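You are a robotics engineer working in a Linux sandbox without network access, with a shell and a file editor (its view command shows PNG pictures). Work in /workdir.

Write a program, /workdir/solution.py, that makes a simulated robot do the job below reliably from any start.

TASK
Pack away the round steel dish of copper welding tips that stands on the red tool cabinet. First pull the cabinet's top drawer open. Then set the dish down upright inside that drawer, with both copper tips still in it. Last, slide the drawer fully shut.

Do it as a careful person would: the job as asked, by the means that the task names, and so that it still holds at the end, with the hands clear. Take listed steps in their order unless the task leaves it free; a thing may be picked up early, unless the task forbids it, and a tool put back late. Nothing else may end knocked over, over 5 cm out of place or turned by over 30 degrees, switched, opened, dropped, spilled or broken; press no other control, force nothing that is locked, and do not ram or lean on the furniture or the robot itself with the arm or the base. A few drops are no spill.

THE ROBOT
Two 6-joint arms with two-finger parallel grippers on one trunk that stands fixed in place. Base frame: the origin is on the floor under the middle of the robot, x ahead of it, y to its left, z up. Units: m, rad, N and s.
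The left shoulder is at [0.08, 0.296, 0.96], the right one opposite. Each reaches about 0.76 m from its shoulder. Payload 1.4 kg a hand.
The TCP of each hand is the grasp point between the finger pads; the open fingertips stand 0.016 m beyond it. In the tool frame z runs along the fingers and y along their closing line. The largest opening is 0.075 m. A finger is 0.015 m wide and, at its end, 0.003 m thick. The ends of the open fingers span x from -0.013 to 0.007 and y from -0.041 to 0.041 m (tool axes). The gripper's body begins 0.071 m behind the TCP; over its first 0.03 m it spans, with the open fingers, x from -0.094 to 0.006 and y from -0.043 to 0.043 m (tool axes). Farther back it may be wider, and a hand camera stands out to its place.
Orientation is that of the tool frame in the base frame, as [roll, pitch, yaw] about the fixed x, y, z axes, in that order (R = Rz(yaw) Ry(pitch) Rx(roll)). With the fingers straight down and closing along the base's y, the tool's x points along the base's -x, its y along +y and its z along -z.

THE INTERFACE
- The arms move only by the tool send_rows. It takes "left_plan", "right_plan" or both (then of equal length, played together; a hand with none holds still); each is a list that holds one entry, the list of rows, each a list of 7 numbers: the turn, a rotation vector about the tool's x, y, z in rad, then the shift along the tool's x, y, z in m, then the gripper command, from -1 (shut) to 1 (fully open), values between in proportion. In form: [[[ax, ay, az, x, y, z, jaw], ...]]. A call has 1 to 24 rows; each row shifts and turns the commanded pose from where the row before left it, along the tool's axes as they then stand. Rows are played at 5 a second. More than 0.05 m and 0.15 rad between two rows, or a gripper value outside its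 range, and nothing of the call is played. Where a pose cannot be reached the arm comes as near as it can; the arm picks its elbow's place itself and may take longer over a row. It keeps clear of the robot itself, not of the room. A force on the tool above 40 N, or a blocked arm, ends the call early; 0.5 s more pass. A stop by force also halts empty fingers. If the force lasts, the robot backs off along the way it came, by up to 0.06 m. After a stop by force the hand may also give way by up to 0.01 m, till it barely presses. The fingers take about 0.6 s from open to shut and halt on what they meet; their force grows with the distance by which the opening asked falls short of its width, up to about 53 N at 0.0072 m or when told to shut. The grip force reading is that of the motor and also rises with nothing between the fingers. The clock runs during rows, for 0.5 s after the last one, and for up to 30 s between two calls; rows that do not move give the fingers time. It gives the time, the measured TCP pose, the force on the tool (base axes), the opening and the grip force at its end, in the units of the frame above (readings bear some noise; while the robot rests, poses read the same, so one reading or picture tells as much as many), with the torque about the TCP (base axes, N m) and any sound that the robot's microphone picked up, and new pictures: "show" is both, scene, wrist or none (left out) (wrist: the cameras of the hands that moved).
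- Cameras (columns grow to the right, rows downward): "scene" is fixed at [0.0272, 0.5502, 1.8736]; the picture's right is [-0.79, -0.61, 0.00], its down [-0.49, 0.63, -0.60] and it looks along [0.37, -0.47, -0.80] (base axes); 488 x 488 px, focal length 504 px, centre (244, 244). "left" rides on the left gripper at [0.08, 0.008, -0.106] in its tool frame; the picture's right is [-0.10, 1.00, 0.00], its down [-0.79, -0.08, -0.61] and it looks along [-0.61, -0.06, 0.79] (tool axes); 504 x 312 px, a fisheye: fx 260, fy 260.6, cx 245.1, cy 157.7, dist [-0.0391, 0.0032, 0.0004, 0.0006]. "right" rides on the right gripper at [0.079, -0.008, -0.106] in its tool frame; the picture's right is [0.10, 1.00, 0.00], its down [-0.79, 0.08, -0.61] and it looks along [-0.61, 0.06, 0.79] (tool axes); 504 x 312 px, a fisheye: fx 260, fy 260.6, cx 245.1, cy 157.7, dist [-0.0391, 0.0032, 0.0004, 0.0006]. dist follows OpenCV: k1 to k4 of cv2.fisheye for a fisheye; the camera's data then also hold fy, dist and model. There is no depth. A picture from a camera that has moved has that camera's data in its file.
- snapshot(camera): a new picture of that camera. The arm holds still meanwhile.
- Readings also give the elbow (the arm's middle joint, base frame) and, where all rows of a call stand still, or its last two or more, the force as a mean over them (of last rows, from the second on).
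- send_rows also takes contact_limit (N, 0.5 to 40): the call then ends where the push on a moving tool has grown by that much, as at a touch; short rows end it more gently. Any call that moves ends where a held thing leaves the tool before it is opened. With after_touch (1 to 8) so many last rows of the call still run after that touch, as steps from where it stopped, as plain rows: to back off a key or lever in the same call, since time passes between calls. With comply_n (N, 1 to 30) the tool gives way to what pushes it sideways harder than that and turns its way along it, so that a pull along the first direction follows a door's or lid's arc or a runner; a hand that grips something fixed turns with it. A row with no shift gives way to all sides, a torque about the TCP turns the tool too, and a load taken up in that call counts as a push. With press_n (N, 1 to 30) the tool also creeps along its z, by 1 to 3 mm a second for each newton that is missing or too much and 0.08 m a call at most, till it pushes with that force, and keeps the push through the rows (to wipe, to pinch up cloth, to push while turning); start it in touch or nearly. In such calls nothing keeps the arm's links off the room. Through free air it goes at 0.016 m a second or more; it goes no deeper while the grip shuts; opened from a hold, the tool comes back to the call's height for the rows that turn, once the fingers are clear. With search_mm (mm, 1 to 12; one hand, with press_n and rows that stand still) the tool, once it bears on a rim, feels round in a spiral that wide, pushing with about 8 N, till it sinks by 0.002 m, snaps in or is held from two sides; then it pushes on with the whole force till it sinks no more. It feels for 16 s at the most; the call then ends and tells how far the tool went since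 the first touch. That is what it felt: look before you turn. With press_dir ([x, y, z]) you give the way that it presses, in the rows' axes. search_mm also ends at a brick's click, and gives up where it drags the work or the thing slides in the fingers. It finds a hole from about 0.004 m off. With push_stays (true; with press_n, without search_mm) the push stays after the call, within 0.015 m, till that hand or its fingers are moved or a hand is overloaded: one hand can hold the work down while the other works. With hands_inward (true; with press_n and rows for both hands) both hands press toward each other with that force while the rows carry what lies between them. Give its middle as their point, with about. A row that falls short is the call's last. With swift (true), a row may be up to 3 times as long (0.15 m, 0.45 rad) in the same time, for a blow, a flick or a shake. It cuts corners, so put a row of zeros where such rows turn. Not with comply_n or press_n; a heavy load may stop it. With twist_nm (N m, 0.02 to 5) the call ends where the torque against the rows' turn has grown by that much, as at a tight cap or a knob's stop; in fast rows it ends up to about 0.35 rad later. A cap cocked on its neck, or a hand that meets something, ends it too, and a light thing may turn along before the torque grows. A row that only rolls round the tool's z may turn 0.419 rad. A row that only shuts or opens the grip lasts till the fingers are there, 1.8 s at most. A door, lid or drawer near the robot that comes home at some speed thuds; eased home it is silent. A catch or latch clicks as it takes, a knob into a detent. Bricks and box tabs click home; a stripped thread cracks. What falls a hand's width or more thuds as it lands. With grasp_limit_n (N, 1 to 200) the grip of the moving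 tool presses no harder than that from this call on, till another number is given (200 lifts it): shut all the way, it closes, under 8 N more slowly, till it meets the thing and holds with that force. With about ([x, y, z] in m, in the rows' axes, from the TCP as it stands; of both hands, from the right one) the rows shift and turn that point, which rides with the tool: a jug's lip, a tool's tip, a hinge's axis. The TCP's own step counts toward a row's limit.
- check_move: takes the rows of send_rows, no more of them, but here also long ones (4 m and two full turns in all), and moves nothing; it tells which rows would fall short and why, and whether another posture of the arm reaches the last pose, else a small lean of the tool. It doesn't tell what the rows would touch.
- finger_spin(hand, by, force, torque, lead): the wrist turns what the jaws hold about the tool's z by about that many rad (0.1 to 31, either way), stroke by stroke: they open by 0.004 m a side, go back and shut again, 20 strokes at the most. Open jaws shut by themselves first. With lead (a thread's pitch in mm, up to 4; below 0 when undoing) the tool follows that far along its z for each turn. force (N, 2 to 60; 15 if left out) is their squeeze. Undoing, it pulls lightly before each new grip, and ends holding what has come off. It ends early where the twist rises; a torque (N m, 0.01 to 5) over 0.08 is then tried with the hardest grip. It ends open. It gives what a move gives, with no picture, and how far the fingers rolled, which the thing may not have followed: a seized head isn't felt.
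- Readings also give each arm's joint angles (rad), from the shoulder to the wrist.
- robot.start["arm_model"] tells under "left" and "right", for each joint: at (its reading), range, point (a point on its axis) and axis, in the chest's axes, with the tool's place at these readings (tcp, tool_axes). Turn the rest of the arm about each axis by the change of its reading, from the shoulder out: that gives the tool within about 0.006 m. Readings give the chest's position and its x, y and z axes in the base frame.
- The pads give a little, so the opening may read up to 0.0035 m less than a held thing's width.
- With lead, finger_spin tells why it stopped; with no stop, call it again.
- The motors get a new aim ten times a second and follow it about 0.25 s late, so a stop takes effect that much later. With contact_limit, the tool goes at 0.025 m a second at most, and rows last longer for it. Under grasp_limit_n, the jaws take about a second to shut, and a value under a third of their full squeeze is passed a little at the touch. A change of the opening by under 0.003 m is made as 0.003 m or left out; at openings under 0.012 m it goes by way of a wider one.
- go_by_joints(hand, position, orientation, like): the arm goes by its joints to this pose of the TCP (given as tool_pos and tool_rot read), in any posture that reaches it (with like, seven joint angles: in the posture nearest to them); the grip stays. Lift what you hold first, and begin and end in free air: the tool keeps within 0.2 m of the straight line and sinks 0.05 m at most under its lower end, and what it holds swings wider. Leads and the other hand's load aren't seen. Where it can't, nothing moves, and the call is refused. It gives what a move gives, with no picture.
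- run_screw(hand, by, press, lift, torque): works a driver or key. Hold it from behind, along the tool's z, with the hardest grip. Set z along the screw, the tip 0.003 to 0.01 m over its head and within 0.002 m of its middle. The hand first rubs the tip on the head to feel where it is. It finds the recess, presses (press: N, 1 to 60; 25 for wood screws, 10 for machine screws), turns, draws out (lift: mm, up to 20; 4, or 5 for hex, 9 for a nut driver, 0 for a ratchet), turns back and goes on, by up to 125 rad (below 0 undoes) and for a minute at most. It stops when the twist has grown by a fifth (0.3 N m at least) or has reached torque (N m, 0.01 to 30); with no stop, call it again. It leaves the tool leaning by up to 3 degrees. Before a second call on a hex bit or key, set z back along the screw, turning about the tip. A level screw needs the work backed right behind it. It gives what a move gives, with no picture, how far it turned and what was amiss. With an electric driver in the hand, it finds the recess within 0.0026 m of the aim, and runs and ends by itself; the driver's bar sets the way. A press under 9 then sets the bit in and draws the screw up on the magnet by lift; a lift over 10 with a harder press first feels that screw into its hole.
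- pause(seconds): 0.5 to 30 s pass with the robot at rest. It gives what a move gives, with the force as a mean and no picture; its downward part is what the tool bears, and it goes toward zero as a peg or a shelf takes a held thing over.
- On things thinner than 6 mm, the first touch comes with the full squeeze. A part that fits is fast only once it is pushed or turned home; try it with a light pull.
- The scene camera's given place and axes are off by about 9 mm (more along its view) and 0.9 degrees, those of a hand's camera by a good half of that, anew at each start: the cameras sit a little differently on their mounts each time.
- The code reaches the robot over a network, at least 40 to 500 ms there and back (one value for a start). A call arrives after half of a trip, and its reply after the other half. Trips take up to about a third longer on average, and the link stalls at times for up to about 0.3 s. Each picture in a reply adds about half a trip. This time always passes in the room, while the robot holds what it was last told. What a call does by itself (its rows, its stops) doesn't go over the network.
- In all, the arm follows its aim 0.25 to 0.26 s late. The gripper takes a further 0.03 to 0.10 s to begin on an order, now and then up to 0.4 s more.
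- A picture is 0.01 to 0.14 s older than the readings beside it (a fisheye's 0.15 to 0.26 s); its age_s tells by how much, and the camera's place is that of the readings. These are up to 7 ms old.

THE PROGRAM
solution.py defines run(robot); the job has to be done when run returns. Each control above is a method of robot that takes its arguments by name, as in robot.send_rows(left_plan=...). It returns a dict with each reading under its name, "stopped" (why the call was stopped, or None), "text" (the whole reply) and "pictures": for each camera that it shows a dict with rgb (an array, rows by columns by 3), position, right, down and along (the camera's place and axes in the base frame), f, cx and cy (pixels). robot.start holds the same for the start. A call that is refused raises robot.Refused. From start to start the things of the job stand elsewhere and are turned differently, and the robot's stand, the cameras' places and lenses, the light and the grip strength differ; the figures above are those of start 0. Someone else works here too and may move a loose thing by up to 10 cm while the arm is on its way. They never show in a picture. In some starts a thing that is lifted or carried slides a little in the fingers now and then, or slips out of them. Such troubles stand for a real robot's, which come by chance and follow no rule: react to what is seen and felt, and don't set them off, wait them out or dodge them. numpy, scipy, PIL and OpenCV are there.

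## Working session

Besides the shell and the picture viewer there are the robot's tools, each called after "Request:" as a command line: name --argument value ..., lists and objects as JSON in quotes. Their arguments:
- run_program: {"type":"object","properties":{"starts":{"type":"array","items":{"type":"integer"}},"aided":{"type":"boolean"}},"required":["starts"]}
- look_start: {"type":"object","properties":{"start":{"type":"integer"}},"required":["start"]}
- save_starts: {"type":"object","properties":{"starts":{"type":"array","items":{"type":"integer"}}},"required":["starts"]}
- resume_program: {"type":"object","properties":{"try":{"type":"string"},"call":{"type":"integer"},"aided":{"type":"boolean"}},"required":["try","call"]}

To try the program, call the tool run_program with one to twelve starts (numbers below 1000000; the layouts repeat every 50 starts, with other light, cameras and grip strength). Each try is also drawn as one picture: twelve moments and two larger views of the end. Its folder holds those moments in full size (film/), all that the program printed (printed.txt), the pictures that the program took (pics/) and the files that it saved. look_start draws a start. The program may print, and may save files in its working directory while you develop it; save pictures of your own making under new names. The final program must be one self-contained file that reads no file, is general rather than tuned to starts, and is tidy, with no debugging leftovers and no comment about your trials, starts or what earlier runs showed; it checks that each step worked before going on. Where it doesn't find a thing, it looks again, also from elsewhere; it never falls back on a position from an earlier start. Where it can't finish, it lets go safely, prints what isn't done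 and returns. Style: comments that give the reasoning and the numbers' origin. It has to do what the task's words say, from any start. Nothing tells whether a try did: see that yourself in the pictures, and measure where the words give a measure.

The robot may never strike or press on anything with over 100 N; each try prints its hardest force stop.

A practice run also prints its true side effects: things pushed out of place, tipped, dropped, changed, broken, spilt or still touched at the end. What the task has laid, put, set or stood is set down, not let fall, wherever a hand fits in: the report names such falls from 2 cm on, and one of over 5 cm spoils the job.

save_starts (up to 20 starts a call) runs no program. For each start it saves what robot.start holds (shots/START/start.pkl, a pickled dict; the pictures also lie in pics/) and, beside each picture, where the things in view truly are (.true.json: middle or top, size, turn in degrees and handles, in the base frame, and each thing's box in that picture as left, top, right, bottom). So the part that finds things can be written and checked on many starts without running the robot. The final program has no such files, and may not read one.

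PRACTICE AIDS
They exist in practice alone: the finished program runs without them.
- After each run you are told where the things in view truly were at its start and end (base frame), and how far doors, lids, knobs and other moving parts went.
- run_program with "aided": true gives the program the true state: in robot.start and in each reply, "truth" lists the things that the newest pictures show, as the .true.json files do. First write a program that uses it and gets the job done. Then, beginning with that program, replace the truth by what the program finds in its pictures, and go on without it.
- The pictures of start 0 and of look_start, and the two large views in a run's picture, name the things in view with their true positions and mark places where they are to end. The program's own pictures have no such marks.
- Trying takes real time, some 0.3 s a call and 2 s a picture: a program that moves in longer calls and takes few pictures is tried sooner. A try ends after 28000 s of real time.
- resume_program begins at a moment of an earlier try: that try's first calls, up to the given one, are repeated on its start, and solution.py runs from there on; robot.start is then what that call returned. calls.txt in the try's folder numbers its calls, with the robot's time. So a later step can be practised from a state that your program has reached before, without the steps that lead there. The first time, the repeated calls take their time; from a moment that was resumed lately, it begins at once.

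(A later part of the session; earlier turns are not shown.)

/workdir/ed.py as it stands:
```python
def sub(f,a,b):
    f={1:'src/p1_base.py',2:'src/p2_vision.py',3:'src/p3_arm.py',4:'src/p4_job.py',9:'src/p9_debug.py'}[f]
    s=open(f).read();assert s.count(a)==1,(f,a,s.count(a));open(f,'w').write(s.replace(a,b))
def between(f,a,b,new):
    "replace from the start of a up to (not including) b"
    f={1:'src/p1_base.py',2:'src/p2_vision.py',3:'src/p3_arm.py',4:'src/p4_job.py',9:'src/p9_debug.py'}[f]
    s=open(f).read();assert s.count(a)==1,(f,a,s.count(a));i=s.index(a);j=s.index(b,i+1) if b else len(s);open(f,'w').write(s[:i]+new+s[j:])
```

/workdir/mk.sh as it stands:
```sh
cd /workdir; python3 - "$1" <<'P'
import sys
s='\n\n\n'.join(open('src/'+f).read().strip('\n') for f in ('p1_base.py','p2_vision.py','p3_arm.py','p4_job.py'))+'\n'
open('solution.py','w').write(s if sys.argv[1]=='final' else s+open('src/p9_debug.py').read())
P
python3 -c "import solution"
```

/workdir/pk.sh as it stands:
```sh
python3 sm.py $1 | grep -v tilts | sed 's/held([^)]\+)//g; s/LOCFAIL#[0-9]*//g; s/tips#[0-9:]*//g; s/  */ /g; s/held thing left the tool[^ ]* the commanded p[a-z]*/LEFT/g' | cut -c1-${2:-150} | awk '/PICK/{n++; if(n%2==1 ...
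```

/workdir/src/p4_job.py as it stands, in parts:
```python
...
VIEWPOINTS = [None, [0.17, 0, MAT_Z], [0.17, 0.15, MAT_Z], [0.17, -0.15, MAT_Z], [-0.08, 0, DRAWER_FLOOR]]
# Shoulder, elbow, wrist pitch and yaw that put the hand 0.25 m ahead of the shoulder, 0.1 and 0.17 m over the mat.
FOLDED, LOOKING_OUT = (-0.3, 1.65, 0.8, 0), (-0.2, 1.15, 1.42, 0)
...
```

Request:
run_program --starts '[500,501,502,503,504,505,506,507,508,509,510,511]'

```text
start 500: the program ran to its end; ended at 172 s after 104 calls; force stops 0; side effects: none; picture: runs/068_start500/film.png
truly, at the start (base frame, m): top tool cabinet drawer middle [0.708, 0.241, 0.872], slid to 0.0 (shut 0.0, open 0.375); steel parts dish middle [0.74, 0.203, 0.981], turned -45.0 degrees; sanding block middle [0.552, 0.368, 0.975], turned 45.0 degrees; second tool cabinet drawer middle [0.708, 0.241, 0.779], slid to 0.0 (shut 0.0, open 0.375); vice handle middle [0.733, -0.568, 0.928], turned to 0.0 degrees (shut 0.0, open 8640.0); new contact tip middle [0.726, 0.217, 0.977], turned -45.0 degrees; parts bin middle [0.262, 0.685, 0.86], turned -49.0 degrees
truly, at the end (base frame, m): top tool cabinet drawer middle [0.708, 0.241, 0.872], slid to 0.0 (shut 0.0, open 0.375); steel parts dish middle [0.738, 0.233, 0.873], turned -65.0 degrees; sanding block middle [0.552, 0.369, 0.975], turned 45.0 degrees; new contact tip middle [0.73, 0.246, 0.87], turned -74.0 degrees; new contact tip middle [0.742, 0.211, 0.87], turned -74.0 degrees
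truly, parts that move: top tool cabinet drawer slides from 0 (shut) to 375 (open) mm: 0 at the start, 0 to 273.9 on the way, 0 at the end; second tool cabinet drawer slides from 0 (shut) to 375 (open) mm: 0 at the start, 0 to 0 on the way, 0 at the end; vice handle turns from 0 (shut) to 8640 (open) degrees: 0 at the start, 0 to 0 on the way, 0 at the end; third tool cabinet drawer slides from 0 (shut) to 375 (open) mm: 0 at the start, 0 to 0 on the way, 0 at the end; fourth tool cabinet drawer slides from 0 (shut) to 375 (open) mm: 0 at the start, 0 to 0 on the way, 0 at the end
Done: the dish stands in the shut top drawer with both tips in it.

start 501: the program ran to its end; ended at 201 s after 112 calls; force stops 0; side effects: none; picture: runs/068_start501/film.png
truly, at the start (base frame, m): top tool cabinet drawer middle [0.821, -0.13, 0.872], slid to 0.0 (shut 0.0, open 0.375); steel parts dish middle [0.814, -0.18, 0.981], turned -90.0 degrees; vice jaw middle [0.441, -0.72, 0.912], slid to 0.0 (shut 0.0, open 0.096); new contact tip middle [0.814, -0.2, 0.977], turned -90.0 degrees; vice handle middle [0.267, -0.72, 0.928], turned to 0.0 degrees (shut 0.0, open 8640.0); new contact tip middle [0.814, -0.16, 0.977], turned -90.0 degrees
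truly, at the end (base frame, m): top tool cabinet drawer middle [0.821, -0.13, 0.872], slid to 0.0 (shut 0.0, open 0.375); steel parts dish middle [0.844, -0.007, 0.873], turned -42.0 degrees
truly, parts that move: top tool cabinet drawer slides from 0 (shut) to 375 (open) mm: 0 at the start, 0 to 269.8 on the way, 0 at the end; vice jaw slides from 0 (shut) to 96 (open) mm: 0 at the start, 0 to 0 on the way, 0 at the end; vice handle turns from 0 (shut) to 8640 (open) degrees: 0 at the start, 0 to 0 on the way, 0 at the end; second tool cabinet drawer slides from 0 (shut) to 375 (open) mm: 0 at the start, 0 to 0 on the way, 0 at the end; third tool cabinet drawer slides from 0 (shut) to 375 (open) mm: 0 at the start, 0 to 0 on the way, 0 at the end; fourth tool cabinet drawer slides from 0 (shut) to 375 (open) mm: 0 at the start, 0 to 0 on the way, 0 at the end
Done: the dish stands in the shut top drawer with both tips in it.

start 502: the program ran to its end; ended at 182 s after 109 calls; force stops 0; side effects: none; picture: runs/068_start502/film.png
truly, at the start (base frame, m): top tool cabinet drawer middle [0.814, 0.206, 0.872], slid to 0.0 (shut 0.0, open 0.375); steel parts dish middle [0.774, 0.174, 0.981], turned -45.0 degrees; parts bin middle [0.368, 0.65, 0.86], turned -49.0 degrees; sanding block middle [0.658, 0.332, 0.975], turned 45.0 degrees
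truly, at the end (base frame, m): top tool cabinet drawer middle [0.814, 0.206, 0.872], slid to -0.0 (shut 0.0, open 0.375); steel parts dish middle [0.806, 0.242, 0.873], turned -67.0 degrees; sanding block middle [0.658, 0.332, 0.975], turned 45.0 degrees
truly, parts that move: top tool cabinet drawer slides from 0 (shut) to 375 (open) mm: 0 at the start, 0 to 271.2 on the way, -0 at the end; second tool cabinet drawer slides from 0 (shut) to 375 (open) mm: 0 at the start, 0 to 0 on the way, 0 at the end; third tool cabinet drawer slides from 0 (shut) to 375 (open) mm: 0 at the start, 0 to 0 on the way, 0 at the end; fourth tool cabinet drawer slides from 0 (shut) to 375 (open) mm: 0 at the start, 0 to 0 on the way, 0 at the end
Done: the dish stands in the shut top drawer with both tips in it.

start 503: the program ran to its end; ended at 113 s after 62 calls; force stops 0; side effects: none; picture: runs/068_start503/film.png
truly, at the start (base frame, m): top tool cabinet drawer middle [0.637, 0.241, 0.872], slid to 0.0 (shut 0.0, open 0.375); steel parts dish middle [0.549, 0.257, 0.981], turned -45.0 degrees; new contact tip middle [0.535, 0.272, 0.977], turned -45.0 degrees; sanding block middle [0.481, 0.368, 0.975], turned 45.0 degrees; new contact tip middle [0.563, 0.243, 0.977], turned -45.0 degrees; second tool cabinet drawer middle [0.637, 0.241, 0.779], slid to 0.0 (shut 0.0, open 0.375); ink pad middle [0.782, 0.392, 0.966], turned -45.0 degrees; vice handle middle [0.663, -0.568, 0.928], turned to 0.0 degrees (shut 0.0, open 8640.0); third tool cabinet drawer middle [0.637, 0.241, 0.685], slid to 0.0 (shut 0.0, open 0.375); rubber stamp middle [0.888, 0.314, 0.999], turned -45.0 degrees; vice jaw middle [0.786, -0.444, 0.912], slid to 0.0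 (shut 0.0, open 0.096)
truly, at the end (base frame, m): top tool cabinet drawer middle [0.637, 0.241, 0.872], slid to 0.0 (shut 0.0, open 0.375); steel parts dish middle [0.637, 0.234, 0.873], turned -62.0 degrees; sanding block middle [0.481, 0.368, 0.975], turned 45.0 degrees; new contact tip middle [0.628, 0.252, 0.87], turned -62.0 degrees; new contact tip middle [0.647, 0.216, 0.87], turned -62.0 degrees; second tool cabinet drawer middle [0.637, 0.241, 0.779], slid to 0.0 (shut 0.0, open 0.375)
truly, parts that move: top tool cabinet drawer slides from 0 (shut) to 375 (open) mm: 0 at the start, 0 to 227.7 on the way, 0 at the end; second tool cabinet drawer slides from 0 (shut) to 375 (open) mm: 0 at the start, 0 to 0 on the way, 0 at the end; vice handle turns from 0 (shut) to 8640 (open) degrees: 0 at the start, 0 to 0 on the way, 0 at the end; third tool cabinet drawer slides from 0 (shut) to 375 (open) mm: 0 at the start, 0 to 0 on the way, 0 at the end; vice jaw slides from 0 (shut) to 96 (open) mm: 0 at the start, 0 to 0 on the way, 0 at the end; fourth tool cabinet drawer slides from 0 (shut) to 375 (open) mm: 0 at the start, 0 to 0 on the way, 0 at the end
Done: the dish stands in the shut top drawer with both tips in it.

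start 504: the program ran to its end; ended at 180 s after 112 calls; force stops 0; side effects: none; picture: runs/068_start504/film.png
truly, at the start (base frame, m): top tool cabinet drawer middle [0.743, 0.206, 0.872], slid to 0.0 (shut 0.0, open 0.375); steel parts dish middle [0.772, 0.105, 0.981], turned -45.0 degrees; sanding block middle [0.587, 0.332, 0.975], turned 45.0 degrees; parts bin middle [0.297, 0.65, 0.86], turned -49.0 degrees
truly, at the end (base frame, m): top tool cabinet drawer middle [0.743, 0.206, 0.872], slid to 0.0 (shut 0.0, open 0.375); steel parts dish middle [0.755, 0.222, 0.873], turned -66.0 degrees; sanding block middle [0.587, 0.332, 0.975], turned 45.0 degrees; new contact tip middle [0.747, 0.24, 0.87], turned -67.0 degrees; new contact tip middle [0.76, 0.202, 0.87], turned -70.0 degrees
truly, parts that move: top tool cabinet drawer slides from 0 (shut) to 375 (open) mm: 0 at the start, 0 to 273.2 on the way, 0 at the end; second tool cabinet drawer slides from 0 (shut) to 375 (open) mm: 0 at the start, 0 to 0 on the way, 0 at the end; third tool cabinet drawer slides from 0 (shut) to 375 (open) mm: 0 at the start, 0 to 0 on the way, 0 at the end; fourth tool cabinet drawer slides from 0 (shut) to 375 (open) mm: 0 at the start, 0 to 0 on the way, 0 at the end
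Done: the dish stands in the shut top drawer with both tips in it.

start 505: the program ran to its end; ended at 112 s after 69 calls; force stops 0; side effects: none; picture: runs/068_start505/film.png
truly, at the start (base frame, m): top tool cabinet drawer middle [0.673, 0.277, 0.872], slid to 0.0 (shut 0.0, open 0.375); steel parts dish middle [0.636, 0.241, 0.981], turned -45.0 degrees; sanding block middle [0.516, 0.403, 0.975], turned 45.0 degrees; new contact tip middle [0.622, 0.255, 0.977], turned -45.0 degrees; new contact tip middle [0.65, 0.227, 0.977], turned -45.0 degrees; vice handle middle [0.698, -0.532, 0.928], turned to 0.0 degrees (shut 0.0, open 8640.0); second tool cabinet drawer middle [0.673, 0.277, 0.779], slid to 0.0 (shut 0.0, open 0.375); third tool cabinet drawer middle [0.673, 0.277, 0.685], slid to 0.0 (shut 0.0, open 0.375); vice jaw middle [0.821, -0.409, 0.912], slid to 0.0 (shut 0.0, open 0.096)
truly, at the end (base frame, m): top tool cabinet drawer middle [0.673, 0.277, 0.872], slid to 0.0 (shut 0.0, open 0.375); steel parts dish middle [0.709, 0.255, 0.873], turned -63.0 degrees; sanding block middle [0.516, 0.403, 0.975], turned 45.0 degrees; new contact tip middle [0.7, 0.27, 0.87], turned -67.0 degrees; new contact tip middle [0.715, 0.235, 0.87], turned -68.0 degrees
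truly, parts that move: top tool cabinet drawer slides from 0 (shut) to 375 (open) mm: 0 at the start, 0 to 263.2 on the way, 0 at the end; vice handle turns from 0 (shut) to 8640 (open) degrees: 0 at the start, 0 to 0 on the way, 0 at the end; second tool cabinet drawer slides from 0 (shut) to 375 (open) mm: 0 at the start, 0 to 0 on the way, 0 at the end; third tool cabinet drawer slides from 0 (shut) to 375 (open) mm: 0 at the start, 0 to 0 on the way, 0 at the end; vice jaw slides from 0 (shut) to 96 (open) mm: 0 at the start, 0 to 0 on the way, 0 at the end; fourth tool cabinet drawer slides from 0 (shut) to 375 (open) mm: 0 at the start, 0 to 0 on the way, 0 at the end
Done: the dish stands in the shut top drawer with both tips in it.

start 506: the program ran to its end; ended at 119 s after 71 calls; force stops 0; side effects: none; picture: runs/068_start506/film.png
truly, at the start (base frame, m): top tool cabinet drawer middle [0.708, 0.241, 0.872], slid to 0.0 (shut 0.0, open 0.375); steel parts dish middle [0.661, 0.216, 0.981], turned -45.0 degrees; sanding block middle [0.552, 0.368, 0.975], turned 45.0 degrees; new contact tip middle [0.647, 0.23, 0.977], turned -45.0 degrees; new contact tip middle [0.675, 0.202, 0.977], turned -45.0 degrees; second tool cabinet drawer middle [0.708, 0.241, 0.779], slid to 0.0 (shut 0.0, open 0.375); vice handle middle [0.733, -0.568, 0.928], turned to 0.0 degrees (shut 0.0, open 8640.0)
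truly, at the end (base frame, m): top tool cabinet drawer middle [0.708, 0.241, 0.872], slid to 0.0 (shut 0.0, open 0.375); steel parts dish middle [0.672, 0.305, 0.873], turned -65.0 degrees; sanding block middle [0.552, 0.368, 0.975], turned 45.0 degrees; new contact tip middle [0.663, 0.323, 0.87], turned -65.0 degrees; new contact tip middle [0.679, 0.287, 0.87], turned -65.0 degrees
truly, parts that move: top tool cabinet drawer slides from 0 (shut) to 375 (open) mm: 0 at the start, 0 to 270.3 on the way, 0 at the end; second tool cabinet drawer slides from 0 (shut) to 375 (open) mm: 0 at the start, 0 to 0 on the way, 0 at the end; vice handle turns from 0 (shut) to 8640 (open) degrees: 0 at the start, 0 to 0 on the way, 0 at the end; third tool cabinet drawer slides from 0 (shut) to 375 (open) mm: 0 at the start, 0 to 0 on the way, 0 at the end; fourth tool cabinet drawer slides from 0 (shut) to 375 (open) mm: 0 at the start, 0 to 0 on the way, 0 at the end
Done: the dish stands in the shut top drawer with both tips in it.

start 507: the program ran to its end; ended at 138 s after 73 calls; force stops 0; side effects: none; picture: runs/068_start507/film.png
truly, at the start (base frame, m): top tool cabinet drawer middle [0.673, 0.206, 0.872], slid to 0.0 (shut 0.0, open 0.375); steel parts dish middle [0.638, 0.168, 0.981], turned -45.0 degrees; sanding block middle [0.516, 0.332, 0.975], turned 45.0 degrees; new contact tip middle [0.624, 0.182, 0.977], turned -45.0 degrees; new contact tip middle [0.652, 0.154, 0.977], turned -45.0 degrees; second tool cabinet drawer middle [0.673, 0.206, 0.779], slid to 0.0 (shut 0.0, open 0.375); ink pad middle [0.871, 0.303, 0.966], turned -45.0 degrees; third tool cabinet drawer middle [0.673, 0.206, 0.685], slid to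 0.0 (shut 0.0, open 0.375); vice handle middle [0.698, -0.603, 0.928], turned to 0.0 degrees (shut 0.0, open 8640.0)
truly, at the end (base frame, m): top tool cabinet drawer middle [0.673, 0.206, 0.872], slid to 0.0 (shut 0.0, open 0.375); steel parts dish middle [0.683, 0.208, 0.873], turned -48.0 degrees; sanding block middle [0.516, 0.332, 0.975], turned 45.0 degrees; new contact tip middle [0.679, 0.203, 0.87], turned -50.0 degrees; new contact tip middle [0.709, 0.167, 0.87], turned -6.0 degrees; second tool cabinet drawer middle [0.673, 0.206, 0.779], slid to 0.0 (shut 0.0, open 0.375)
truly, parts that move: top tool cabinet drawer slides from 0 (shut) to 375 (open) mm: 0 at the start, 0 to 267.1 on the way, 0 at the end; second tool cabinet drawer slides from 0 (shut) to 375 (open) mm: 0 at the start, 0 to 0 on the way, 0 at the end; third tool cabinet drawer slides from 0 (shut) to 375 (open) mm: 0 at the start, 0 to 0 on the way, 0 at the end; vice handle turns from 0 (shut) to 8640 (open) degrees: 0 at the start, 0 to 0 on the way, 0 at the end; fourth tool cabinet drawer slides from 0 (shut) to 375 (open) mm: 0 at the start, 0 to 0 on the way, 0 at the end
Done: the dish stands in the shut top drawer with both tips in it.

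start 508: the program ran to its end; ended at 107 s after 64 calls; force stops 0; side effects: none; picture: runs/068_start508/film.png
truly, at the start (base frame, m): top tool cabinet drawer middle [0.708, 0.241, 0.872], slid to 0.0 (shut 0.0, open 0.375); steel parts dish middle [0.614, 0.262, 0.981], turned -45.0 degrees; sanding block middle [0.552, 0.368, 0.975], turned 45.0 degrees; new contact tip middle [0.6, 0.276, 0.977], turned -45.0 degrees; new contact tip middle [0.629, 0.248, 0.977], turned -45.0 degrees; second tool cabinet drawer middle [0.708, 0.241, 0.779], slid to 0.0 (shut 0.0, open 0.375); vice handle middle [0.733, -0.568, 0.928], turned to 0.0 degrees (shut 0.0, open 8640.0); parts bin middle [0.262, 0.685, 0.86], turned -49.0 degrees
truly, at the end (base frame, m): top tool cabinet drawer middle [0.708, 0.241, 0.872], slid to 0.0 (shut 0.0, open 0.375); steel parts dish middle [0.681, 0.277, 0.873], turned -64.0 degrees; sanding block middle [0.552, 0.368, 0.975], turned 45.0 degrees; new contact tip middle [0.689, 0.258, 0.87], turned -64.0 degrees; new contact tip middle [0.673, 0.294, 0.87], turned -63.0 degrees
truly, parts that move: top tool cabinet drawer slides from 0 (shut) to 375 (open) mm: 0 at the start, 0 to 269.4 on the way, 0 at the end; second tool cabinet drawer slides from 0 (shut) to 375 (open) mm: 0 at the start, 0 to 0 on the way, 0 at the end; vice handle turns from 0 (shut) to 8640 (open) degrees: 0 at the start, 0 to 0 on the way, 0 at the end; third tool cabinet drawer slides from 0 (shut) to 375 (open) mm: 0 at the start, 0 to 0 on the way, 0 at the end; fourth tool cabinet drawer slides from 0 (shut) to 375 (open) mm: 0 at the start, 0 to 0 on the way, 0 at the end
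Done: the dish stands in the shut top drawer with both tips in it.

start 509: the program ran to its end; ended at 175 s after 109 calls; force stops 0; side effects: none; picture: runs/068_start509/film.png
truly, at the start (base frame, m): top tool cabinet drawer middle [0.814, 0.206, 0.872], slid to 0.0 (shut 0.0, open 0.375); steel parts dish middle [0.787, 0.161, 0.981], turned -45.0 degrees; parts bin middle [0.368, 0.65, 0.86], turned -49.0 degrees; sanding block middle [0.658, 0.332, 0.975], turned 45.0 degrees
truly, at the end (base frame, m): top tool cabinet drawer middle [0.814, 0.206, 0.872], slid to 0.0 (shut 0.0, open 0.375); steel parts dish middle [0.8, 0.241, 0.873], turned -67.0 degrees; sanding block middle [0.658, 0.332, 0.975], turned 45.0 degrees
truly, parts that move: top tool cabinet drawer slides from 0 (shut) to 375 (open) mm: 0 at the start, 0 to 269.8 on the way, 0 at the end; second tool cabinet drawer slides from 0 (shut) to 375 (open) mm: 0 at the start, 0 to 0 on the way, 0 at the end; third tool cabinet drawer slides from 0 (shut) to 375 (open) mm: 0 at the start, 0 to 0 on the way, 0 at the end; fourth tool cabinet drawer slides from 0 (shut) to 375 (open) mm: 0 at the start, 0 to 0 on the way, 0 at the end
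Done: the dish stands in the shut top drawer with both tips in it.

start 510: the program ran to its end; ended at 124 s after 64 calls; force stops 0; side effects: none; picture: runs/068_start510/film.png
truly, at the start (base frame, m): top tool cabinet drawer middle [0.743, 0.135, 0.872], slid to 0.0 (shut 0.0, open 0.375); steel parts dish middle [0.653, 0.153, 0.981], turned -45.0 degrees; sanding block middle [0.587, 0.262, 0.975], turned 45.0 degrees; parts bin middle [0.297, 0.579, 0.86], turned -49.0 degrees; new contact tip middle [0.639, 0.168, 0.977], turned -45.0 degrees; new contact tip middle [0.667, 0.139, 0.977], turned -45.0 degrees
truly, at the end (base frame, m): top tool cabinet drawer middle [0.743, 0.135, 0.872], slid to 0.0 (shut 0.0, open 0.375); steel parts dish middle [0.723, 0.176, 0.873], turned -73.0 degrees; sanding block middle [0.587, 0.262, 0.975], turned 45.0 degrees; new contact tip middle [0.718, 0.196, 0.87], turned -72.0 degrees; new contact tip middle [0.736, 0.163, 0.87], turned -55.0 degrees
truly, parts that move: top tool cabinet drawer slides from 0 (shut) to 375 (open) mm: 0 at the start, 0 to 270.3 on the way, 0 at the end; second tool cabinet drawer slides from 0 (shut) to 375 (open) mm: 0 at the start, 0 to 0 on the way, 0 at the end; third tool cabinet drawer slides from 0 (shut) to 375 (open) mm: 0 at the start, 0 to 0 on the way, 0 at the end; fourth tool cabinet drawer slides from 0 (shut) to 375 (open) mm: 0 at the start, 0 to 0 on the way, 0 at the end
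Done: the dish stands in the shut top drawer with both tips in it.

start 511: the program ran to its end; ended at 123 s after 66 calls; force stops 0; side effects: none; picture: runs/068_start511/film.png
truly, at the start (base frame, m): top tool cabinet drawer middle [0.673, 0.277, 0.872], slid to 0.0 (shut 0.0, open 0.375); steel parts dish middle [0.7, 0.233, 0.981], turned -45.0 degrees; sanding block middle [0.516, 0.403, 0.975], turned 45.0 degrees; vice handle middle [0.698, -0.532, 0.928], turned to 0.0 degrees (shut 0.0, open 8640.0); second tool cabinet drawer middle [0.673, 0.277, 0.779], slid to 0.0 (shut 0.0, open 0.375); new contact tip middle [0.686, 0.247, 0.977], turned -45.0 degrees; new contact tip middle [0.714, 0.219, 0.977], turned -45.0 degrees; third tool cabinet drawer middle [0.673, 0.277, 0.685], slid to 0.0 (shut 0.0, open 0.375); vice jaw middle [0.821, -0.409, 0.912], slid to 0.0 (shut 0.0, open 0.096)
truly, at the end (base frame, m): top tool cabinet drawer middle [0.673, 0.277, 0.872], slid to 0.0 (shut 0.0, open 0.375); steel parts dish middle [0.665, 0.302, 0.873], turned -64.0 degrees; sanding block middle [0.516, 0.403, 0.975], turned 45.0 degrees
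truly, parts that move: top tool cabinet drawer slides from 0 (shut) to 375 (open) mm: 0 at the start, 0 to 249.3 on the way, 0 at the end; vice handle turns from 0 (shut) to 8640 (open) degrees: 0 at the start, 0 to 0 on the way, 0 at the end; second tool cabinet drawer slides from 0 (shut) to 375 (open) mm: 0 at the start, 0 to 0 on the way, 0 at the end; third tool cabinet drawer slides from 0 (shut) to 375 (open) mm: 0 at the start, 0 to 0 on the way, 0 at the end; vice jaw slides from 0 (shut) to 96 (open) mm: 0 at the start, 0 to 0 on the way, 0 at the end; fourth tool cabinet drawer slides from 0 (shut) to 375 (open) mm: 0 at the start, 0 to 0 on the way, 0 at the end
Done: the dish stands in the shut top drawer with both tips in it.
```

```bash
cd /workdir && python3 - <<'E'
from ed import *
sub(4,"# Shoulder, elbow, wrist pitch and yaw that put the hand 0.25 m ahead of the shoulder, 0.1 and 0.17 m over the mat.","# Shoulder, elbow, wrist pitch and yaw for a hand about 0.3 m from its shoulder, 0.1 and 0.17 m over the mat.")
E
sh mk.sh; sh pk.sh 068 110 | cut -c1-200 | sort; n=$(grep -n 'w27\.\|w28\.' runs/068_start507/log.txt | head -1 | cut -d: -f1); tail -n +$n runs/068_start507/log.txt | grep '^   \.\|^held' | sed 's/  */ /g' | cut -c1-100 | head -34
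```

```text
068_start500 104 calls left az127 flare42 slant-1.6 roll1 DRAG[-61 118]  left az106 flare21 slant-8.4 roll-1 sup#12:0.29 so-0.008 Done
068_start501 112 calls right az-158 flare57 slant6.1 roll1 DRAG[-59 -22] r t78[LEFT sup#10:0.31  right az151 flare30 slant-39.1 roll-1 so-0.001 Done
068_start502 109 calls left az105 flare48 slant-5.3 roll-1 DRAG[-17 63]  left az157 flare30 slant27.2 roll1 so-0.003 Done
068_start503 62 calls left az134 flare18 slant2.1 roll1 so0.008 Done
068_start504 112 calls left az106 flare51 slant0.8 roll-1 DRAG[-15 135]  left az98 flare24 slant-14.7 roll-1 sup#12:0.30 so-0.000 Done
068_start505 69 calls left az98 flare21 slant-14.3 roll-1 sup#8:0.27 so0.015 Done
068_start506 71 calls left az164 flare18 slant25.9 roll1 so0.016 Done
068_start507 73 calls left az91 flare18 slant-14 roll-1 sup#8:0.31 so-0.007 Done
068_start508 64 calls left az134 flare21 slant2.4 roll1 so-0.000 Done
068_start509 109 calls left az113 flare51 slant0.8 roll-1 DRAG[-15 79]  left az157 flare30 slant27.2 roll1 so0.010 Done
068_start510 64 calls left az149 flare24 slant14.7 roll1 so-0.006 Done
068_start511 66 calls left az164 flare24 slant26.6 roll1 so-0.003 Done
 . l t52 d [0 0 0] at [ 89 88 1065] F [ 0 -2 1] w27.9 g0 x1.1 sl 9 
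 . l t54 d [ 11 -3 -39] at [ 99 86 1016] F [ 4 -9 4] w27.9 g0 x0.4 sl 12 
 . l t55 d [ 1 -1 10] at [ 100 85 1023] F [-1 -1 -2] w27.9 g0 x0.4 sl 12 
 . l t56 d [0 0 0] at [ 100 85 1023] F [ 0 -1 -2] w27.9 g0 x0.4 sl 12 
 . l t60 d [0 0 0] at [ 98 82 1023] F [-1 -1 -1] w27.9 g0 x0.8 sl 12 
 . l t62 d [ 8 -8 -31] at [ 107 74 1001] F [ 1 -2 0] w27.9 g0 x0.5 sl 11 
 . l t63 d [ 0 1 -9] at [107 74 989] F [ 1 -2 1] w27.9 g0 x0.3 sl 10 
 . l t66 d [0 0 0] at [107 73 989] F [-4 4 -4] w6.2 g10 x2.4 sl 10 
 . l t68 d [0 0 0] at [107 73 989] F [ 0 -1 0] w5.7 g51 x0.9 sl 10 
 . l t70 d [-4 7 56] at [ 99 87 1014] F [-3 4 -8] w5.7 g49 x0.3 sl 10 
 . l t71 d [-1 2 13] at [ 97 90 1030] F [ 4 -6 0] w5.7 g50 x0.7 sl 9 
 . l t72 d [0 0 0] at [ 97 90 1030] F [ 2 -6 0] w5.7 g50 x0.4 sl 9 
held r68.7 z32.7 az94 flare19.8 twist6.8 slant-13.5 roll-1
 . l t78 d [-180 -20 0] at [ -81 68 1023] F [ 2 -11 2] w4.0 g50 x1.0 sl 36 
 . l t79 d [0 0 0] at [ -81 68 1023] F [ 1 -5 0] w4.0 g50 x0.5 sl 36 
held r71.9 z42.5 az98 flare22.0 twist0.9 slant-3.5 roll-1
 . l t82 d [-25 3 2] at [ -90 75 1034] F [-1 1 0] w4.0 g50 x0.8 sl 36 
 . l t83 d [0 0 0] at [ -90 75 1034] F [ 0 -3 0] w4.0 g50 x0.4 sl 36 
held r74.0 z45.7 az97 flare21.7 twist0.2 slant-4.0 roll-1
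 . l t86 d [ 3 -1 -56] at [-87 71 982] F [-1 0 0] w4.0 g50 x0.9 sl 33 
 . l t87 d [0 0 0] at [-87 71 982] F [-1 -2 0] w4.0 g50 x0.3 sl 33 
held r74.6 z46.7 az95 flare21.5 twist-0.1 slant-4.4 roll-1
 . l t91 d [ 2 3 -63] at [-84 70 926] F [-2 -2 0] w4.0 g50 x0.9 sl 28 
 . l t92 d [-2 5 -7] at [-84 74 917] F [-2 3 0] w4.0 g51 x0.4 sl 27 
 . l t93 d [0 0 0] at [-84 74 917] F [0 1 1] w4.0 g50 x0.5 sl 27 
held r74.6 z45.8 az96 flare21.8 twist-0.3 slant-4.7 roll-1
 . l t96 d [ 0 0 -10] at [-84 74 908] F [-2 5 1] w4.0 g50 x1.0 sl 27 
 . l t97 d [ 0 0 -5] at [-84 72 903] F [0 1 0] w4.0 g50 x0.4 sl 27 
 . l t98 d [ 0 0 -4] at [-84 73 900] F [-1 0 0] w4.0 g50 x0.3 sl 27 
 . l t99 d [ 0 0 -4] at [-84 73 900] F [ 0 -3 2] w4.0 g50 x0.4 sl 28 
 . l t100 d [ 0 0 -4] at [-84 73 899] F [-1 -1 5] w4.0 g50 x0.4 sl 27 
 . l t101 d [ 0 0 -4] at [-83 73 898] F [-2 3 7] w4.0 g50 x0.4 sl 27 
 . l t102 d [ 0 0 -4] at [-83 73 898] F [-1 2 8] w4.0 g50 x0.4 sl 28 
 . l t104 d [ 0 0 -4] at [-83 73 897] F [-2 4 9] w4.0 g50 x0.4 sl 28 
```

Request:
run_program --starts '[512,513,514,515,516,517,518,519,520,521,522,523]'

```text
start 512: the program ran to its end; ended at 115 s after 67 calls; force stops 0; side effects: none; picture: runs/069_start512/film.png
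truly, at the start (base frame, m): top tool cabinet drawer middle [0.743, 0.135, 0.872], slid to 0.0 (shut 0.0, open 0.375); steel parts dish middle [0.653, 0.153, 0.981], turned -45.0 degrees; sanding block middle [0.587, 0.262, 0.975], turned 45.0 degrees; parts bin middle [0.297, 0.579, 0.86], turned -49.0 degrees; new contact tip middle [0.639, 0.167, 0.977], turned -45.0 degrees; new contact tip middle [0.668, 0.139, 0.977], turned -45.0 degrees
truly, at the end (base frame, m): top tool cabinet drawer middle [0.743, 0.135, 0.872], slid to 0.0 (shut 0.0, open 0.375); steel parts dish middle [0.719, 0.178, 0.873], turned -76.0 degrees; sanding block middle [0.587, 0.262, 0.975], turned 45.0 degrees; new contact tip middle [0.715, 0.198, 0.87], turned -76.0 degrees; new contact tip middle [0.725, 0.16, 0.87], turned -74.0 degrees
truly, parts that move: top tool cabinet drawer slides from 0 (shut) to 375 (open) mm: 0 at the start, 0 to 267.8 on the way, 0 at the end; second tool cabinet drawer slides from 0 (shut) to 375 (open) mm: 0 at the start, 0 to 0 on the way, 0 at the end; third tool cabinet drawer slides from 0 (shut) to 375 (open) mm: 0 at the start, 0 to 0 on the way, 0 at the end; fourth tool cabinet drawer slides from 0 (shut) to 375 (open) mm: 0 at the start, 0 to 0 on the way, 0 at the end
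Done: the dish stands in the shut top drawer with both tips in it.

start 513: the program ran to its end; ended at 152 s after 94 calls; force stops 0; side effects: none; picture: runs/069_start513/film.png
truly, at the start (base frame, m): top tool cabinet drawer middle [0.743, 0.135, 0.872], slid to 0.0 (shut 0.0, open 0.375); steel parts dish middle [0.796, 0.117, 0.981], turned -45.0 degrees; sanding block middle [0.587, 0.262, 0.975], turned 45.0 degrees; parts bin middle [0.297, 0.579, 0.86], turned -49.0 degrees
truly, at the end (base frame, m): top tool cabinet drawer middle [0.743, 0.135, 0.872], slid to 0.0 (shut 0.0, open 0.375); steel parts dish middle [0.706, 0.187, 0.873], turned -58.0 degrees; sanding block middle [0.587, 0.262, 0.975], turned 45.0 degrees; new contact tip middle [0.695, 0.204, 0.87], turned -58.0 degrees; new contact tip middle [0.716, 0.171, 0.87], turned -58.0 degrees
truly, parts that move: top tool cabinet drawer slides from 0 (shut) to 375 (open) mm: 0 at the start, 0 to 269.2 on the way, 0 at the end; second tool cabinet drawer slides from 0 (shut) to 375 (open) mm: 0 at the start, 0 to 0 on the way, 0 at the end; third tool cabinet drawer slides from 0 (shut) to 375 (open) mm: 0 at the start, 0 to 0 on the way, 0 at the end; fourth tool cabinet drawer slides from 0 (shut) to 375 (open) mm: 0 at the start, 0 to 0 on the way, 0 at the end
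Done: the dish stands in the shut top drawer with both tips in it.

start 514: the program ran to its end; ended at 233 s after 137 calls; force stops 0; side effects: tip was pushed out of place; tip was pushed out of place; picture: runs/069_start514/film.png
truly, at the start (base frame, m): top tool cabinet drawer middle [0.814, 0.206, 0.872], slid to 0.0 (shut 0.0, open 0.375); steel parts dish middle [0.768, 0.18, 0.981], turned -45.0 degrees; parts bin middle [0.368, 0.65, 0.86], turned -49.0 degrees; sanding block middle [0.658, 0.332, 0.975], turned 45.0 degrees
truly, at the end (base frame, m): top tool cabinet drawer middle [0.814, 0.206, 0.872], slid to -0.0 (shut 0.0, open 0.375); steel parts dish middle [0.763, 0.272, 0.873], turned -71.0 degrees; sanding block middle [0.658, 0.332, 0.975], turned 45.0 degrees; new contact tip middle [0.729, 0.301, 0.87], turned -59.0 degrees; new contact tip middle [0.742, 0.286, 0.87], turned -127.0 degrees
truly, parts that move: top tool cabinet drawer slides from 0 (shut) to 375 (open) mm: 0 at the start, 0 to 269.4 on the way, -0 at the end; second tool cabinet drawer slides from 0 (shut) to 375 (open) mm: 0 at the start, 0 to 0 on the way, 0 at the end; third tool cabinet drawer slides from 0 (shut) to 375 (open) mm: 0 at the start, 0 to 0 on the way, 0 at the end; fourth tool cabinet drawer slides from 0 (shut) to 375 (open) mm: 0 at the start, 0 to 0 on the way, 0 at the end
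Done: the dish stands in the shut top drawer with both tips in it.

start 515: the program ran to its end; ended at 123 s after 69 calls; force stops 0; side effects: none; picture: runs/069_start515/film.png
truly, at the start (base frame, m): top tool cabinet drawer middle [0.673, 0.206, 0.872], slid to 0.0 (shut 0.0, open 0.375); steel parts dish middle [0.704, 0.166, 0.981], turned -45.0 degrees; sanding block middle [0.516, 0.332, 0.975], turned 45.0 degrees; new contact tip middle [0.689, 0.18, 0.977], turned -45.0 degrees; new contact tip middle [0.718, 0.152, 0.977], turned -45.0 degrees; second tool cabinet drawer middle [0.673, 0.206, 0.779], slid to 0.0 (shut 0.0, open 0.375); third tool cabinet drawer middle [0.673, 0.206, 0.685], slid to 0.0 (shut 0.0, open 0.375); vice handle middle [0.698, -0.603, 0.928], turned to 0.0 degrees (shut 0.0, open 8640.0); ink pad middle [0.937, 0.301, 0.966], turned -45.0 degrees
truly, at the end (base frame, m): top tool cabinet drawer middle [0.673, 0.206, 0.872], slid to 0.0 (shut 0.0, open 0.375); steel parts dish middle [0.68, 0.215, 0.873], turned -65.0 degrees; sanding block middle [0.516, 0.332, 0.975], turned 45.0 degrees; new contact tip middle [0.672, 0.233, 0.87], turned -65.0 degrees; new contact tip middle [0.69, 0.198, 0.87], turned -61.0 degrees; second tool cabinet drawer middle [0.673, 0.206, 0.779], slid to 0.0 (shut 0.0, open 0.375)
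truly, parts that move: top tool cabinet drawer slides from 0 (shut) to 375 (open) mm: 0 at the start, 0 to 263.3 on the way, 0 at the end; second tool cabinet drawer slides from 0 (shut) to 375 (open) mm: 0 at the start, 0 to 0 on the way, 0 at the end; third tool cabinet drawer slides from 0 (shut) to 375 (open) mm: 0 at the start, 0 to 0 on the way, 0 at the end; vice handle turns from 0 (shut) to 8640 (open) degrees: 0 at the start, 0 to 0 on the way, 0 at the end; fourth tool cabinet drawer slides from 0 (shut) to 375 (open) mm: 0 at the start, 0 to 0 on the way, 0 at the end
Done: the dish stands in the shut top drawer with both tips in it.

start 516: the program ran to its end; ended at 141 s after 70 calls; force stops 0; side effects: none; picture: runs/069_start516/film.png
truly, at the start (base frame, m): top tool cabinet drawer middle [0.673, 0.277, 0.872], slid to 0.0 (shut 0.0, open 0.375); steel parts dish middle [0.609, 0.268, 0.981], turned -45.0 degrees; sanding block middle [0.516, 0.403, 0.975], turned 45.0 degrees; new contact tip middle [0.595, 0.282, 0.977], turned -45.0 degrees; new contact tip middle [0.623, 0.254, 0.977], turned -45.0 degrees; vice handle middle [0.698, -0.532, 0.928], turned to 0.0 degrees (shut 0.0, open 8640.0); second tool cabinet drawer middle [0.673, 0.277, 0.779], slid to 0.0 (shut 0.0, open 0.375); third tool cabinet drawer middle [0.673, 0.277, 0.685], slid to 0.0 (shut 0.0, open 0.375); vice jaw middle [0.821, -0.409, 0.912], slid to 0.0 (shut 0.0, open 0.096)
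truly, at the end (base frame, m): top tool cabinet drawer middle [0.673, 0.277, 0.872], slid to 0.0 (shut 0.0, open 0.375); steel parts dish middle [0.708, 0.251, 0.873], turned -75.0 degrees; sanding block middle [0.516, 0.403, 0.975], turned 45.0 degrees; new contact tip middle [0.714, 0.232, 0.87], turned -75.0 degrees; new contact tip middle [0.703, 0.271, 0.87], turned -75.0 degrees
truly, parts that move: top tool cabinet drawer slides from 0 (shut) to 375 (open) mm: 0 at the start, 0 to 260.2 on the way, 0 at the end; vice handle turns from 0 (shut) to 8640 (open) degrees: 0 at the start, 0 to 0 on the way, 0 at the end; second tool cabinet drawer slides from 0 (shut) to 375 (open) mm: 0 at the start, 0 to 0 on the way, 0 at the end; third tool cabinet drawer slides from 0 (shut) to 375 (open) mm: 0 at the start, 0 to 0 on the way, 0 at the end; vice jaw slides from 0 (shut) to 96 (open) mm: 0 at the start, 0 to 0 on the way, 0 at the end; fourth tool cabinet drawer slides from 0 (shut) to 375 (open) mm: 0 at the start, 0 to 0 on the way, 0 at the end
Done: the dish stands in the shut top drawer with both tips in it.

start 517: the program ran to its end; ended at 195 s after 104 calls; force stops 0; side effects: none; picture: runs/069_start517/film.png
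truly, at the start (base frame, m): top tool cabinet drawer middle [0.814, 0.206, 0.872], slid to 0.0 (shut 0.0, open 0.375); steel parts dish middle [0.781, 0.167, 0.981], turned -45.0 degrees; parts bin middle [0.368, 0.65, 0.86], turned -49.0 degrees; sanding block middle [0.658, 0.332, 0.975], turned 45.0 degrees
truly, at the end (base frame, m): top tool cabinet drawer middle [0.814, 0.206, 0.872], slid to -0.0 (shut 0.0, open 0.375); steel parts dish middle [0.765, 0.276, 0.873], turned -61.0 degrees; sanding block middle [0.658, 0.332, 0.975], turned 45.0 degrees; new contact tip middle [0.755, 0.293, 0.87], turned -62.0 degrees; new contact tip middle [0.771, 0.261, 0.87], turned -61.0 degrees
truly, parts that move: top tool cabinet drawer slides from 0 (shut) to 375 (open) mm: 0 at the start, 0 to 274.3 on the way, -0 at the end; second tool cabinet drawer slides from 0 (shut) to 375 (open) mm: 0 at the start, 0 to 0 on the way, 0 at the end; third tool cabinet drawer slides from 0 (shut) to 375 (open) mm: 0 at the start, 0 to 0 on the way, 0 at the end; fourth tool cabinet drawer slides from 0 (shut) to 375 (open) mm: 0 at the start, 0 to 0 on the way, 0 at the end
Done: the dish stands in the shut top drawer with both tips in it.

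start 518: the program ran to its end; ended at 105 s after 63 calls; force stops 0; side effects: none; picture: runs/069_start518/film.png
truly, at the start (base frame, m): top tool cabinet drawer middle [0.673, 0.206, 0.872], slid to 0.0 (shut 0.0, open 0.375); steel parts dish middle [0.619, 0.187, 0.981], turned -45.0 degrees; sanding block middle [0.516, 0.332, 0.975], turned 45.0 degrees; new contact tip middle [0.605, 0.201, 0.977], turned -45.0 degrees; new contact tip middle [0.634, 0.173, 0.977], turned -45.0 degrees; second tool cabinet drawer middle [0.673, 0.206, 0.779], slid to 0.0 (shut 0.0, open 0.375); ink pad middle [0.853, 0.321, 0.966], turned -45.0 degrees; third tool cabinet drawer middle [0.673, 0.206, 0.685], slid to 0.0 (shut 0.0, open 0.375); vice handle middle [0.698, -0.603, 0.928], turned to 0.0 degrees (shut 0.0, open 8640.0)
truly, at the end (base frame, m): top tool cabinet drawer middle [0.673, 0.206, 0.872], slid to 0.0 (shut 0.0, open 0.375); steel parts dish middle [0.678, 0.219, 0.873], turned -70.0 degrees; sanding block middle [0.516, 0.332, 0.975], turned 45.0 degrees; new contact tip middle [0.672, 0.238, 0.87], turned -71.0 degrees; new contact tip middle [0.685, 0.2, 0.87], turned -71.0 degrees; second tool cabinet drawer middle [0.673, 0.206, 0.779], slid to 0.0 (shut 0.0, open 0.375)
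truly, parts that move: top tool cabinet drawer slides from 0 (shut) to 375 (open) mm: 0 at the start, 0 to 269.6 on the way, 0 at the end; second tool cabinet drawer slides from 0 (shut) to 375 (open) mm: 0 at the start, 0 to 0 on the way, 0 at the end; third tool cabinet drawer slides from 0 (shut) to 375 (open) mm: 0 at the start, 0 to 0 on the way, 0 at the end; vice handle turns from 0 (shut) to 8640 (open) degrees: 0 at the start, 0 to 0 on the way, 0 at the end; fourth tool cabinet drawer slides from 0 (shut) to 375 (open) mm: 0 at the start, 0 to 0 on the way, 0 at the end
Done: the dish stands in the shut top drawer with both tips in it.

start 519: the program ran to its end; ended at 152 s after 103 calls; force stops 0; side effects: none; picture: runs/069_start519/film.png
truly, at the start (base frame, m): top tool cabinet drawer middle [0.708, 0.171, 0.872], slid to 0.0 (shut 0.0, open 0.375); steel parts dish middle [0.731, 0.075, 0.981], turned -45.0 degrees; sanding block middle [0.552, 0.297, 0.975], turned 45.0 degrees; new contact tip middle [0.717, 0.089, 0.977], turned -45.0 degrees; new contact tip middle [0.745, 0.061, 0.977], turned -45.0 degrees; second tool cabinet drawer middle [0.708, 0.171, 0.779], slid to 0.0 (shut 0.0, open 0.375); third tool cabinet drawer middle [0.708, 0.171, 0.685], slid to 0.0 (shut 0.0, open 0.375); parts bin middle [0.262, 0.614, 0.86], turned -49.0 degrees
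truly, at the end (base frame, m): top tool cabinet drawer middle [0.708, 0.17, 0.872], slid to 0.0001 (shut 0.0, open 0.375); steel parts dish middle [0.714, 0.182, 0.873], turned -72.0 degrees; sanding block middle [0.552, 0.297, 0.975], turned 45.0 degrees; new contact tip middle [0.708, 0.2, 0.87], turned -73.0 degrees; new contact tip middle [0.72, 0.163, 0.87], turned -72.0 degrees
truly, parts that move: top tool cabinet drawer slides from 0 (shut) to 375 (open) mm: 0 at the start, 0 to 268.6 on the way, 0.1 at the end; second tool cabinet drawer slides from 0 (shut) to 375 (open) mm: 0 at the start, 0 to 0 on the way, 0 at the end; third tool cabinet drawer slides from 0 (shut) to 375 (open) mm: 0 at the start, 0 to 0 on the way, 0 at the end; fourth tool cabinet drawer slides from 0 (shut) to 375 (open) mm: 0 at the start, 0 to 0 on the way, 0 at the end
Done: the dish stands in the shut top drawer with both tips in it.

start 520: the program ran to its end; ended at 111 s after 66 calls; force stops 0; side effects: none; picture: runs/069_start520/film.png
truly, at the start (base frame, m): top tool cabinet drawer middle [0.637, 0.241, 0.872], slid to 0.0 (shut 0.0, open 0.375); steel parts dish middle [0.656, 0.15, 0.981], turned -45.0 degrees; sanding block middle [0.481, 0.368, 0.975], turned 45.0 degrees; new contact tip middle [0.642, 0.164, 0.977], turned -45.0 degrees; new contact tip middle [0.67, 0.136, 0.977], turned -45.0 degrees; second tool cabinet drawer middle [0.637, 0.241, 0.779], slid to 0.0 (shut 0.0, open 0.375); vice handle middle [0.663, -0.568, 0.928], turned to 0.0 degrees (shut 0.0, open 8640.0); third tool cabinet drawer middle [0.637, 0.241, 0.685], slid to 0.0 (shut 0.0, open 0.375); ink pad middle [0.89, 0.284, 0.966], turned -45.0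 degrees; vice jaw middle [0.786, -0.444, 0.912], slid to 0.0 (shut 0.0, open 0.096)
truly, at the end (base frame, m): top tool cabinet drawer middle [0.637, 0.241, 0.872], slid to 0.0 (shut 0.0, open 0.375); steel parts dish middle [0.662, 0.197, 0.873], turned -66.0 degrees; sanding block middle [0.481, 0.368, 0.975], turned 45.0 degrees; new contact tip middle [0.653, 0.216, 0.87], turned -65.0 degrees; new contact tip middle [0.672, 0.179, 0.87], turned -64.0 degrees; second tool cabinet drawer middle [0.637, 0.241, 0.779], slid to 0.0 (shut 0.0, open 0.375)
truly, parts that move: top tool cabinet drawer slides from 0 (shut) to 375 (open) mm: 0 at the start, 0 to 210.5 on the way, 0 at the end; second tool cabinet drawer slides from 0 (shut) to 375 (open) mm: 0 at the start, 0 to 0 on the way, 0 at the end; vice handle turns from 0 (shut) to 8640 (open) degrees: 0 at the start, 0 to 0 on the way, 0 at the end; third tool cabinet drawer slides from 0 (shut) to 375 (open) mm: 0 at the start, 0 to 0 on the way, 0 at the end; vice jaw slides from 0 (shut) to 96 (open) mm: 0 at the start, 0 to 0 on the way, 0 at the end; fourth tool cabinet drawer slides from 0 (shut) to 375 (open) mm: 0 at the start, 0 to 0 on the way, 0 at the end
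Done: the dish stands in the shut top drawer with both tips in it.

start 521: the program ran to its end; ended at 107 s after 66 calls; force stops 0; side effects: none; picture: runs/069_start521/film.png
truly, at the start (base frame, m): top tool cabinet drawer middle [0.673, 0.277, 0.872], slid to 0.0 (shut 0.0, open 0.375); steel parts dish middle [0.634, 0.243, 0.981], turned -45.0 degrees; sanding block middle [0.516, 0.403, 0.975], turned 45.0 degrees; new contact tip middle [0.62, 0.257, 0.977], turned -45.0 degrees; new contact tip middle [0.648, 0.228, 0.977], turned -45.0 degrees; vice handle middle [0.698, -0.532, 0.928], turned to 0.0 degrees (shut 0.0, open 8640.0); second tool cabinet drawer middle [0.673, 0.277, 0.779], slid to 0.0 (shut 0.0, open 0.375); third tool cabinet drawer middle [0.673, 0.277, 0.685], slid to 0.0 (shut 0.0, open 0.375); vice jaw middle [0.821, -0.409, 0.912], slid to 0.0 (shut 0.0, open 0.096)
truly, at the end (base frame, m): top tool cabinet drawer middle [0.673, 0.277, 0.872], slid to 0.0 (shut 0.0, open 0.375); steel parts dish middle [0.68, 0.283, 0.873], turned -62.0 degrees; sanding block middle [0.516, 0.403, 0.975], turned 45.0 degrees; new contact tip middle [0.671, 0.301, 0.87], turned -62.0 degrees; new contact tip middle [0.689, 0.266, 0.87], turned -62.0 degrees; second tool cabinet drawer middle [0.673, 0.277, 0.779], slid to 0.0 (shut 0.0, open 0.375)
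truly, parts that move: top tool cabinet drawer slides from 0 (shut) to 375 (open) mm: 0 at the start, 0 to 263.8 on the way, 0 at the end; vice handle turns from 0 (shut) to 8640 (open) degrees: 0 at the start, 0 to 0 on the way, 0 at the end; second tool cabinet drawer slides from 0 (shut) to 375 (open) mm: 0 at the start, 0 to 0 on the way, 0 at the end; third tool cabinet drawer slides from 0 (shut) to 375 (open) mm: 0 at the start, 0 to 0 on the way, 0 at the end; vice jaw slides from 0 (shut) to 96 (open) mm: 0 at the start, 0 to 0 on the way, 0 at the end; fourth tool cabinet drawer slides from 0 (shut) to 375 (open) mm: 0 at the start, 0 to 0 on the way, 0 at the end
Done: the dish stands in the shut top drawer with both tips in it.

start 522: the program ran to its end; ended at 105 s after 62 calls; force stops 0; side effects: none; picture: runs/069_start522/film.png
truly, at the start (base frame, m): top tool cabinet drawer middle [0.673, 0.277, 0.872], slid to 0.0 (shut 0.0, open 0.375); steel parts dish middle [0.602, 0.275, 0.981], turned -45.0 degrees; sanding block middle [0.516, 0.403, 0.975], turned 45.0 degrees; new contact tip middle [0.588, 0.289, 0.977], turned -45.0 degrees; new contact tip middle [0.616, 0.261, 0.977], turned -45.0 degrees; vice handle middle [0.698, -0.532, 0.928], turned to 0.0 degrees (shut 0.0, open 8640.0); second tool cabinet drawer middle [0.673, 0.277, 0.779], slid to 0.0 (shut 0.0, open 0.375); third tool cabinet drawer middle [0.673, 0.277, 0.685], slid to 0.0 (shut 0.0, open 0.375); vice jaw middle [0.821, -0.409, 0.912], slid to 0.0 (shut 0.0, open 0.096)
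truly, at the end (base frame, m): top tool cabinet drawer middle [0.673, 0.277, 0.872], slid to 0.0 (shut 0.0, open 0.375); steel parts dish middle [0.686, 0.273, 0.873], turned -75.0 degrees; sanding block middle [0.516, 0.403, 0.975], turned 45.0 degrees; new contact tip middle [0.681, 0.292, 0.87], turned -75.0 degrees; new contact tip middle [0.691, 0.254, 0.87], turned -75.0 degrees; second tool cabinet drawer middle [0.673, 0.277, 0.779], slid to 0.0 (shut 0.0, open 0.375)
truly, parts that move: top tool cabinet drawer slides from 0 (shut) to 375 (open) mm: 0 at the start, 0 to 253.2 on the way, 0 at the end; vice handle turns from 0 (shut) to 8640 (open) degrees: 0 at the start, 0 to 0 on the way, 0 at the end; second tool cabinet drawer slides from 0 (shut) to 375 (open) mm: 0 at the start, 0 to 0 on the way, 0 at the end; third tool cabinet drawer slides from 0 (shut) to 375 (open) mm: 0 at the start, 0 to 0 on the way, 0 at the end; vice jaw slides from 0 (shut) to 96 (open) mm: 0 at the start, 0 to 0 on the way, 0 at the end; fourth tool cabinet drawer slides from 0 (shut) to 375 (open) mm: 0 at the start, 0 to 0 on the way, 0 at the end
Done: the dish stands in the shut top drawer with both tips in it.

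start 523: the program ran to its end; ended at 193 s after 135 calls; force stops 0; side effects: tip was pushed out of place; tip was pushed out of place; picture: runs/069_start523/film.png
truly, at the start (base frame, m): top tool cabinet drawer middle [0.673, 0.206, 0.872], slid to 0.0 (shut 0.0, open 0.375); steel parts dish middle [0.703, 0.103, 0.981], turned -45.0 degrees; sanding block middle [0.516, 0.332, 0.975], turned 45.0 degrees; new contact tip middle [0.689, 0.117, 0.977], turned -45.0 degrees; new contact tip middle [0.717, 0.089, 0.977], turned -45.0 degrees; second tool cabinet drawer middle [0.673, 0.206, 0.779], slid to 0.0 (shut 0.0, open 0.375); third tool cabinet drawer middle [0.673, 0.206, 0.685], slid to 0.0 (shut 0.0, open 0.375); vice handle middle [0.698, -0.603, 0.928], turned to 0.0 degrees (shut 0.0, open 8640.0); ink pad middle [0.936, 0.238, 0.966], turned -45.0 degrees
truly, at the end (base frame, m): top tool cabinet drawer middle [0.673, 0.206, 0.872], slid to 0.0 (shut 0.0, open 0.375); steel parts dish middle [0.687, 0.211, 0.873], turned -60.0 degrees; sanding block middle [0.516, 0.332, 0.975], turned 45.0 degrees; new contact tip middle [0.647, 0.219, 0.87], turned 179.0 degrees; new contact tip middle [0.653, 0.238, 0.87], turned -71.0 degrees
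truly, parts that move: top tool cabinet drawer slides from 0 (shut) to 375 (open) mm: 0 at the start, 0 to 267.6 on the way, 0 at the end; second tool cabinet drawer slides from 0 (shut) to 375 (open) mm: 0 at the start, 0 to 0 on the way, 0 at the end; third tool cabinet drawer slides from 0 (shut) to 375 (open) mm: 0 at the start, 0 to 0 on the way, 0 at the end; vice handle turns from 0 (shut) to 8640 (open) degrees: 0 at the start, 0 to 0 on the way, 0 at the end; fourth tool cabinet drawer slides from 0 (shut) to 375 (open) mm: 0 at the start, 0 to 0 on the way, 0 at the end
Done: the dish stands in the shut top drawer with both tips in it.
```

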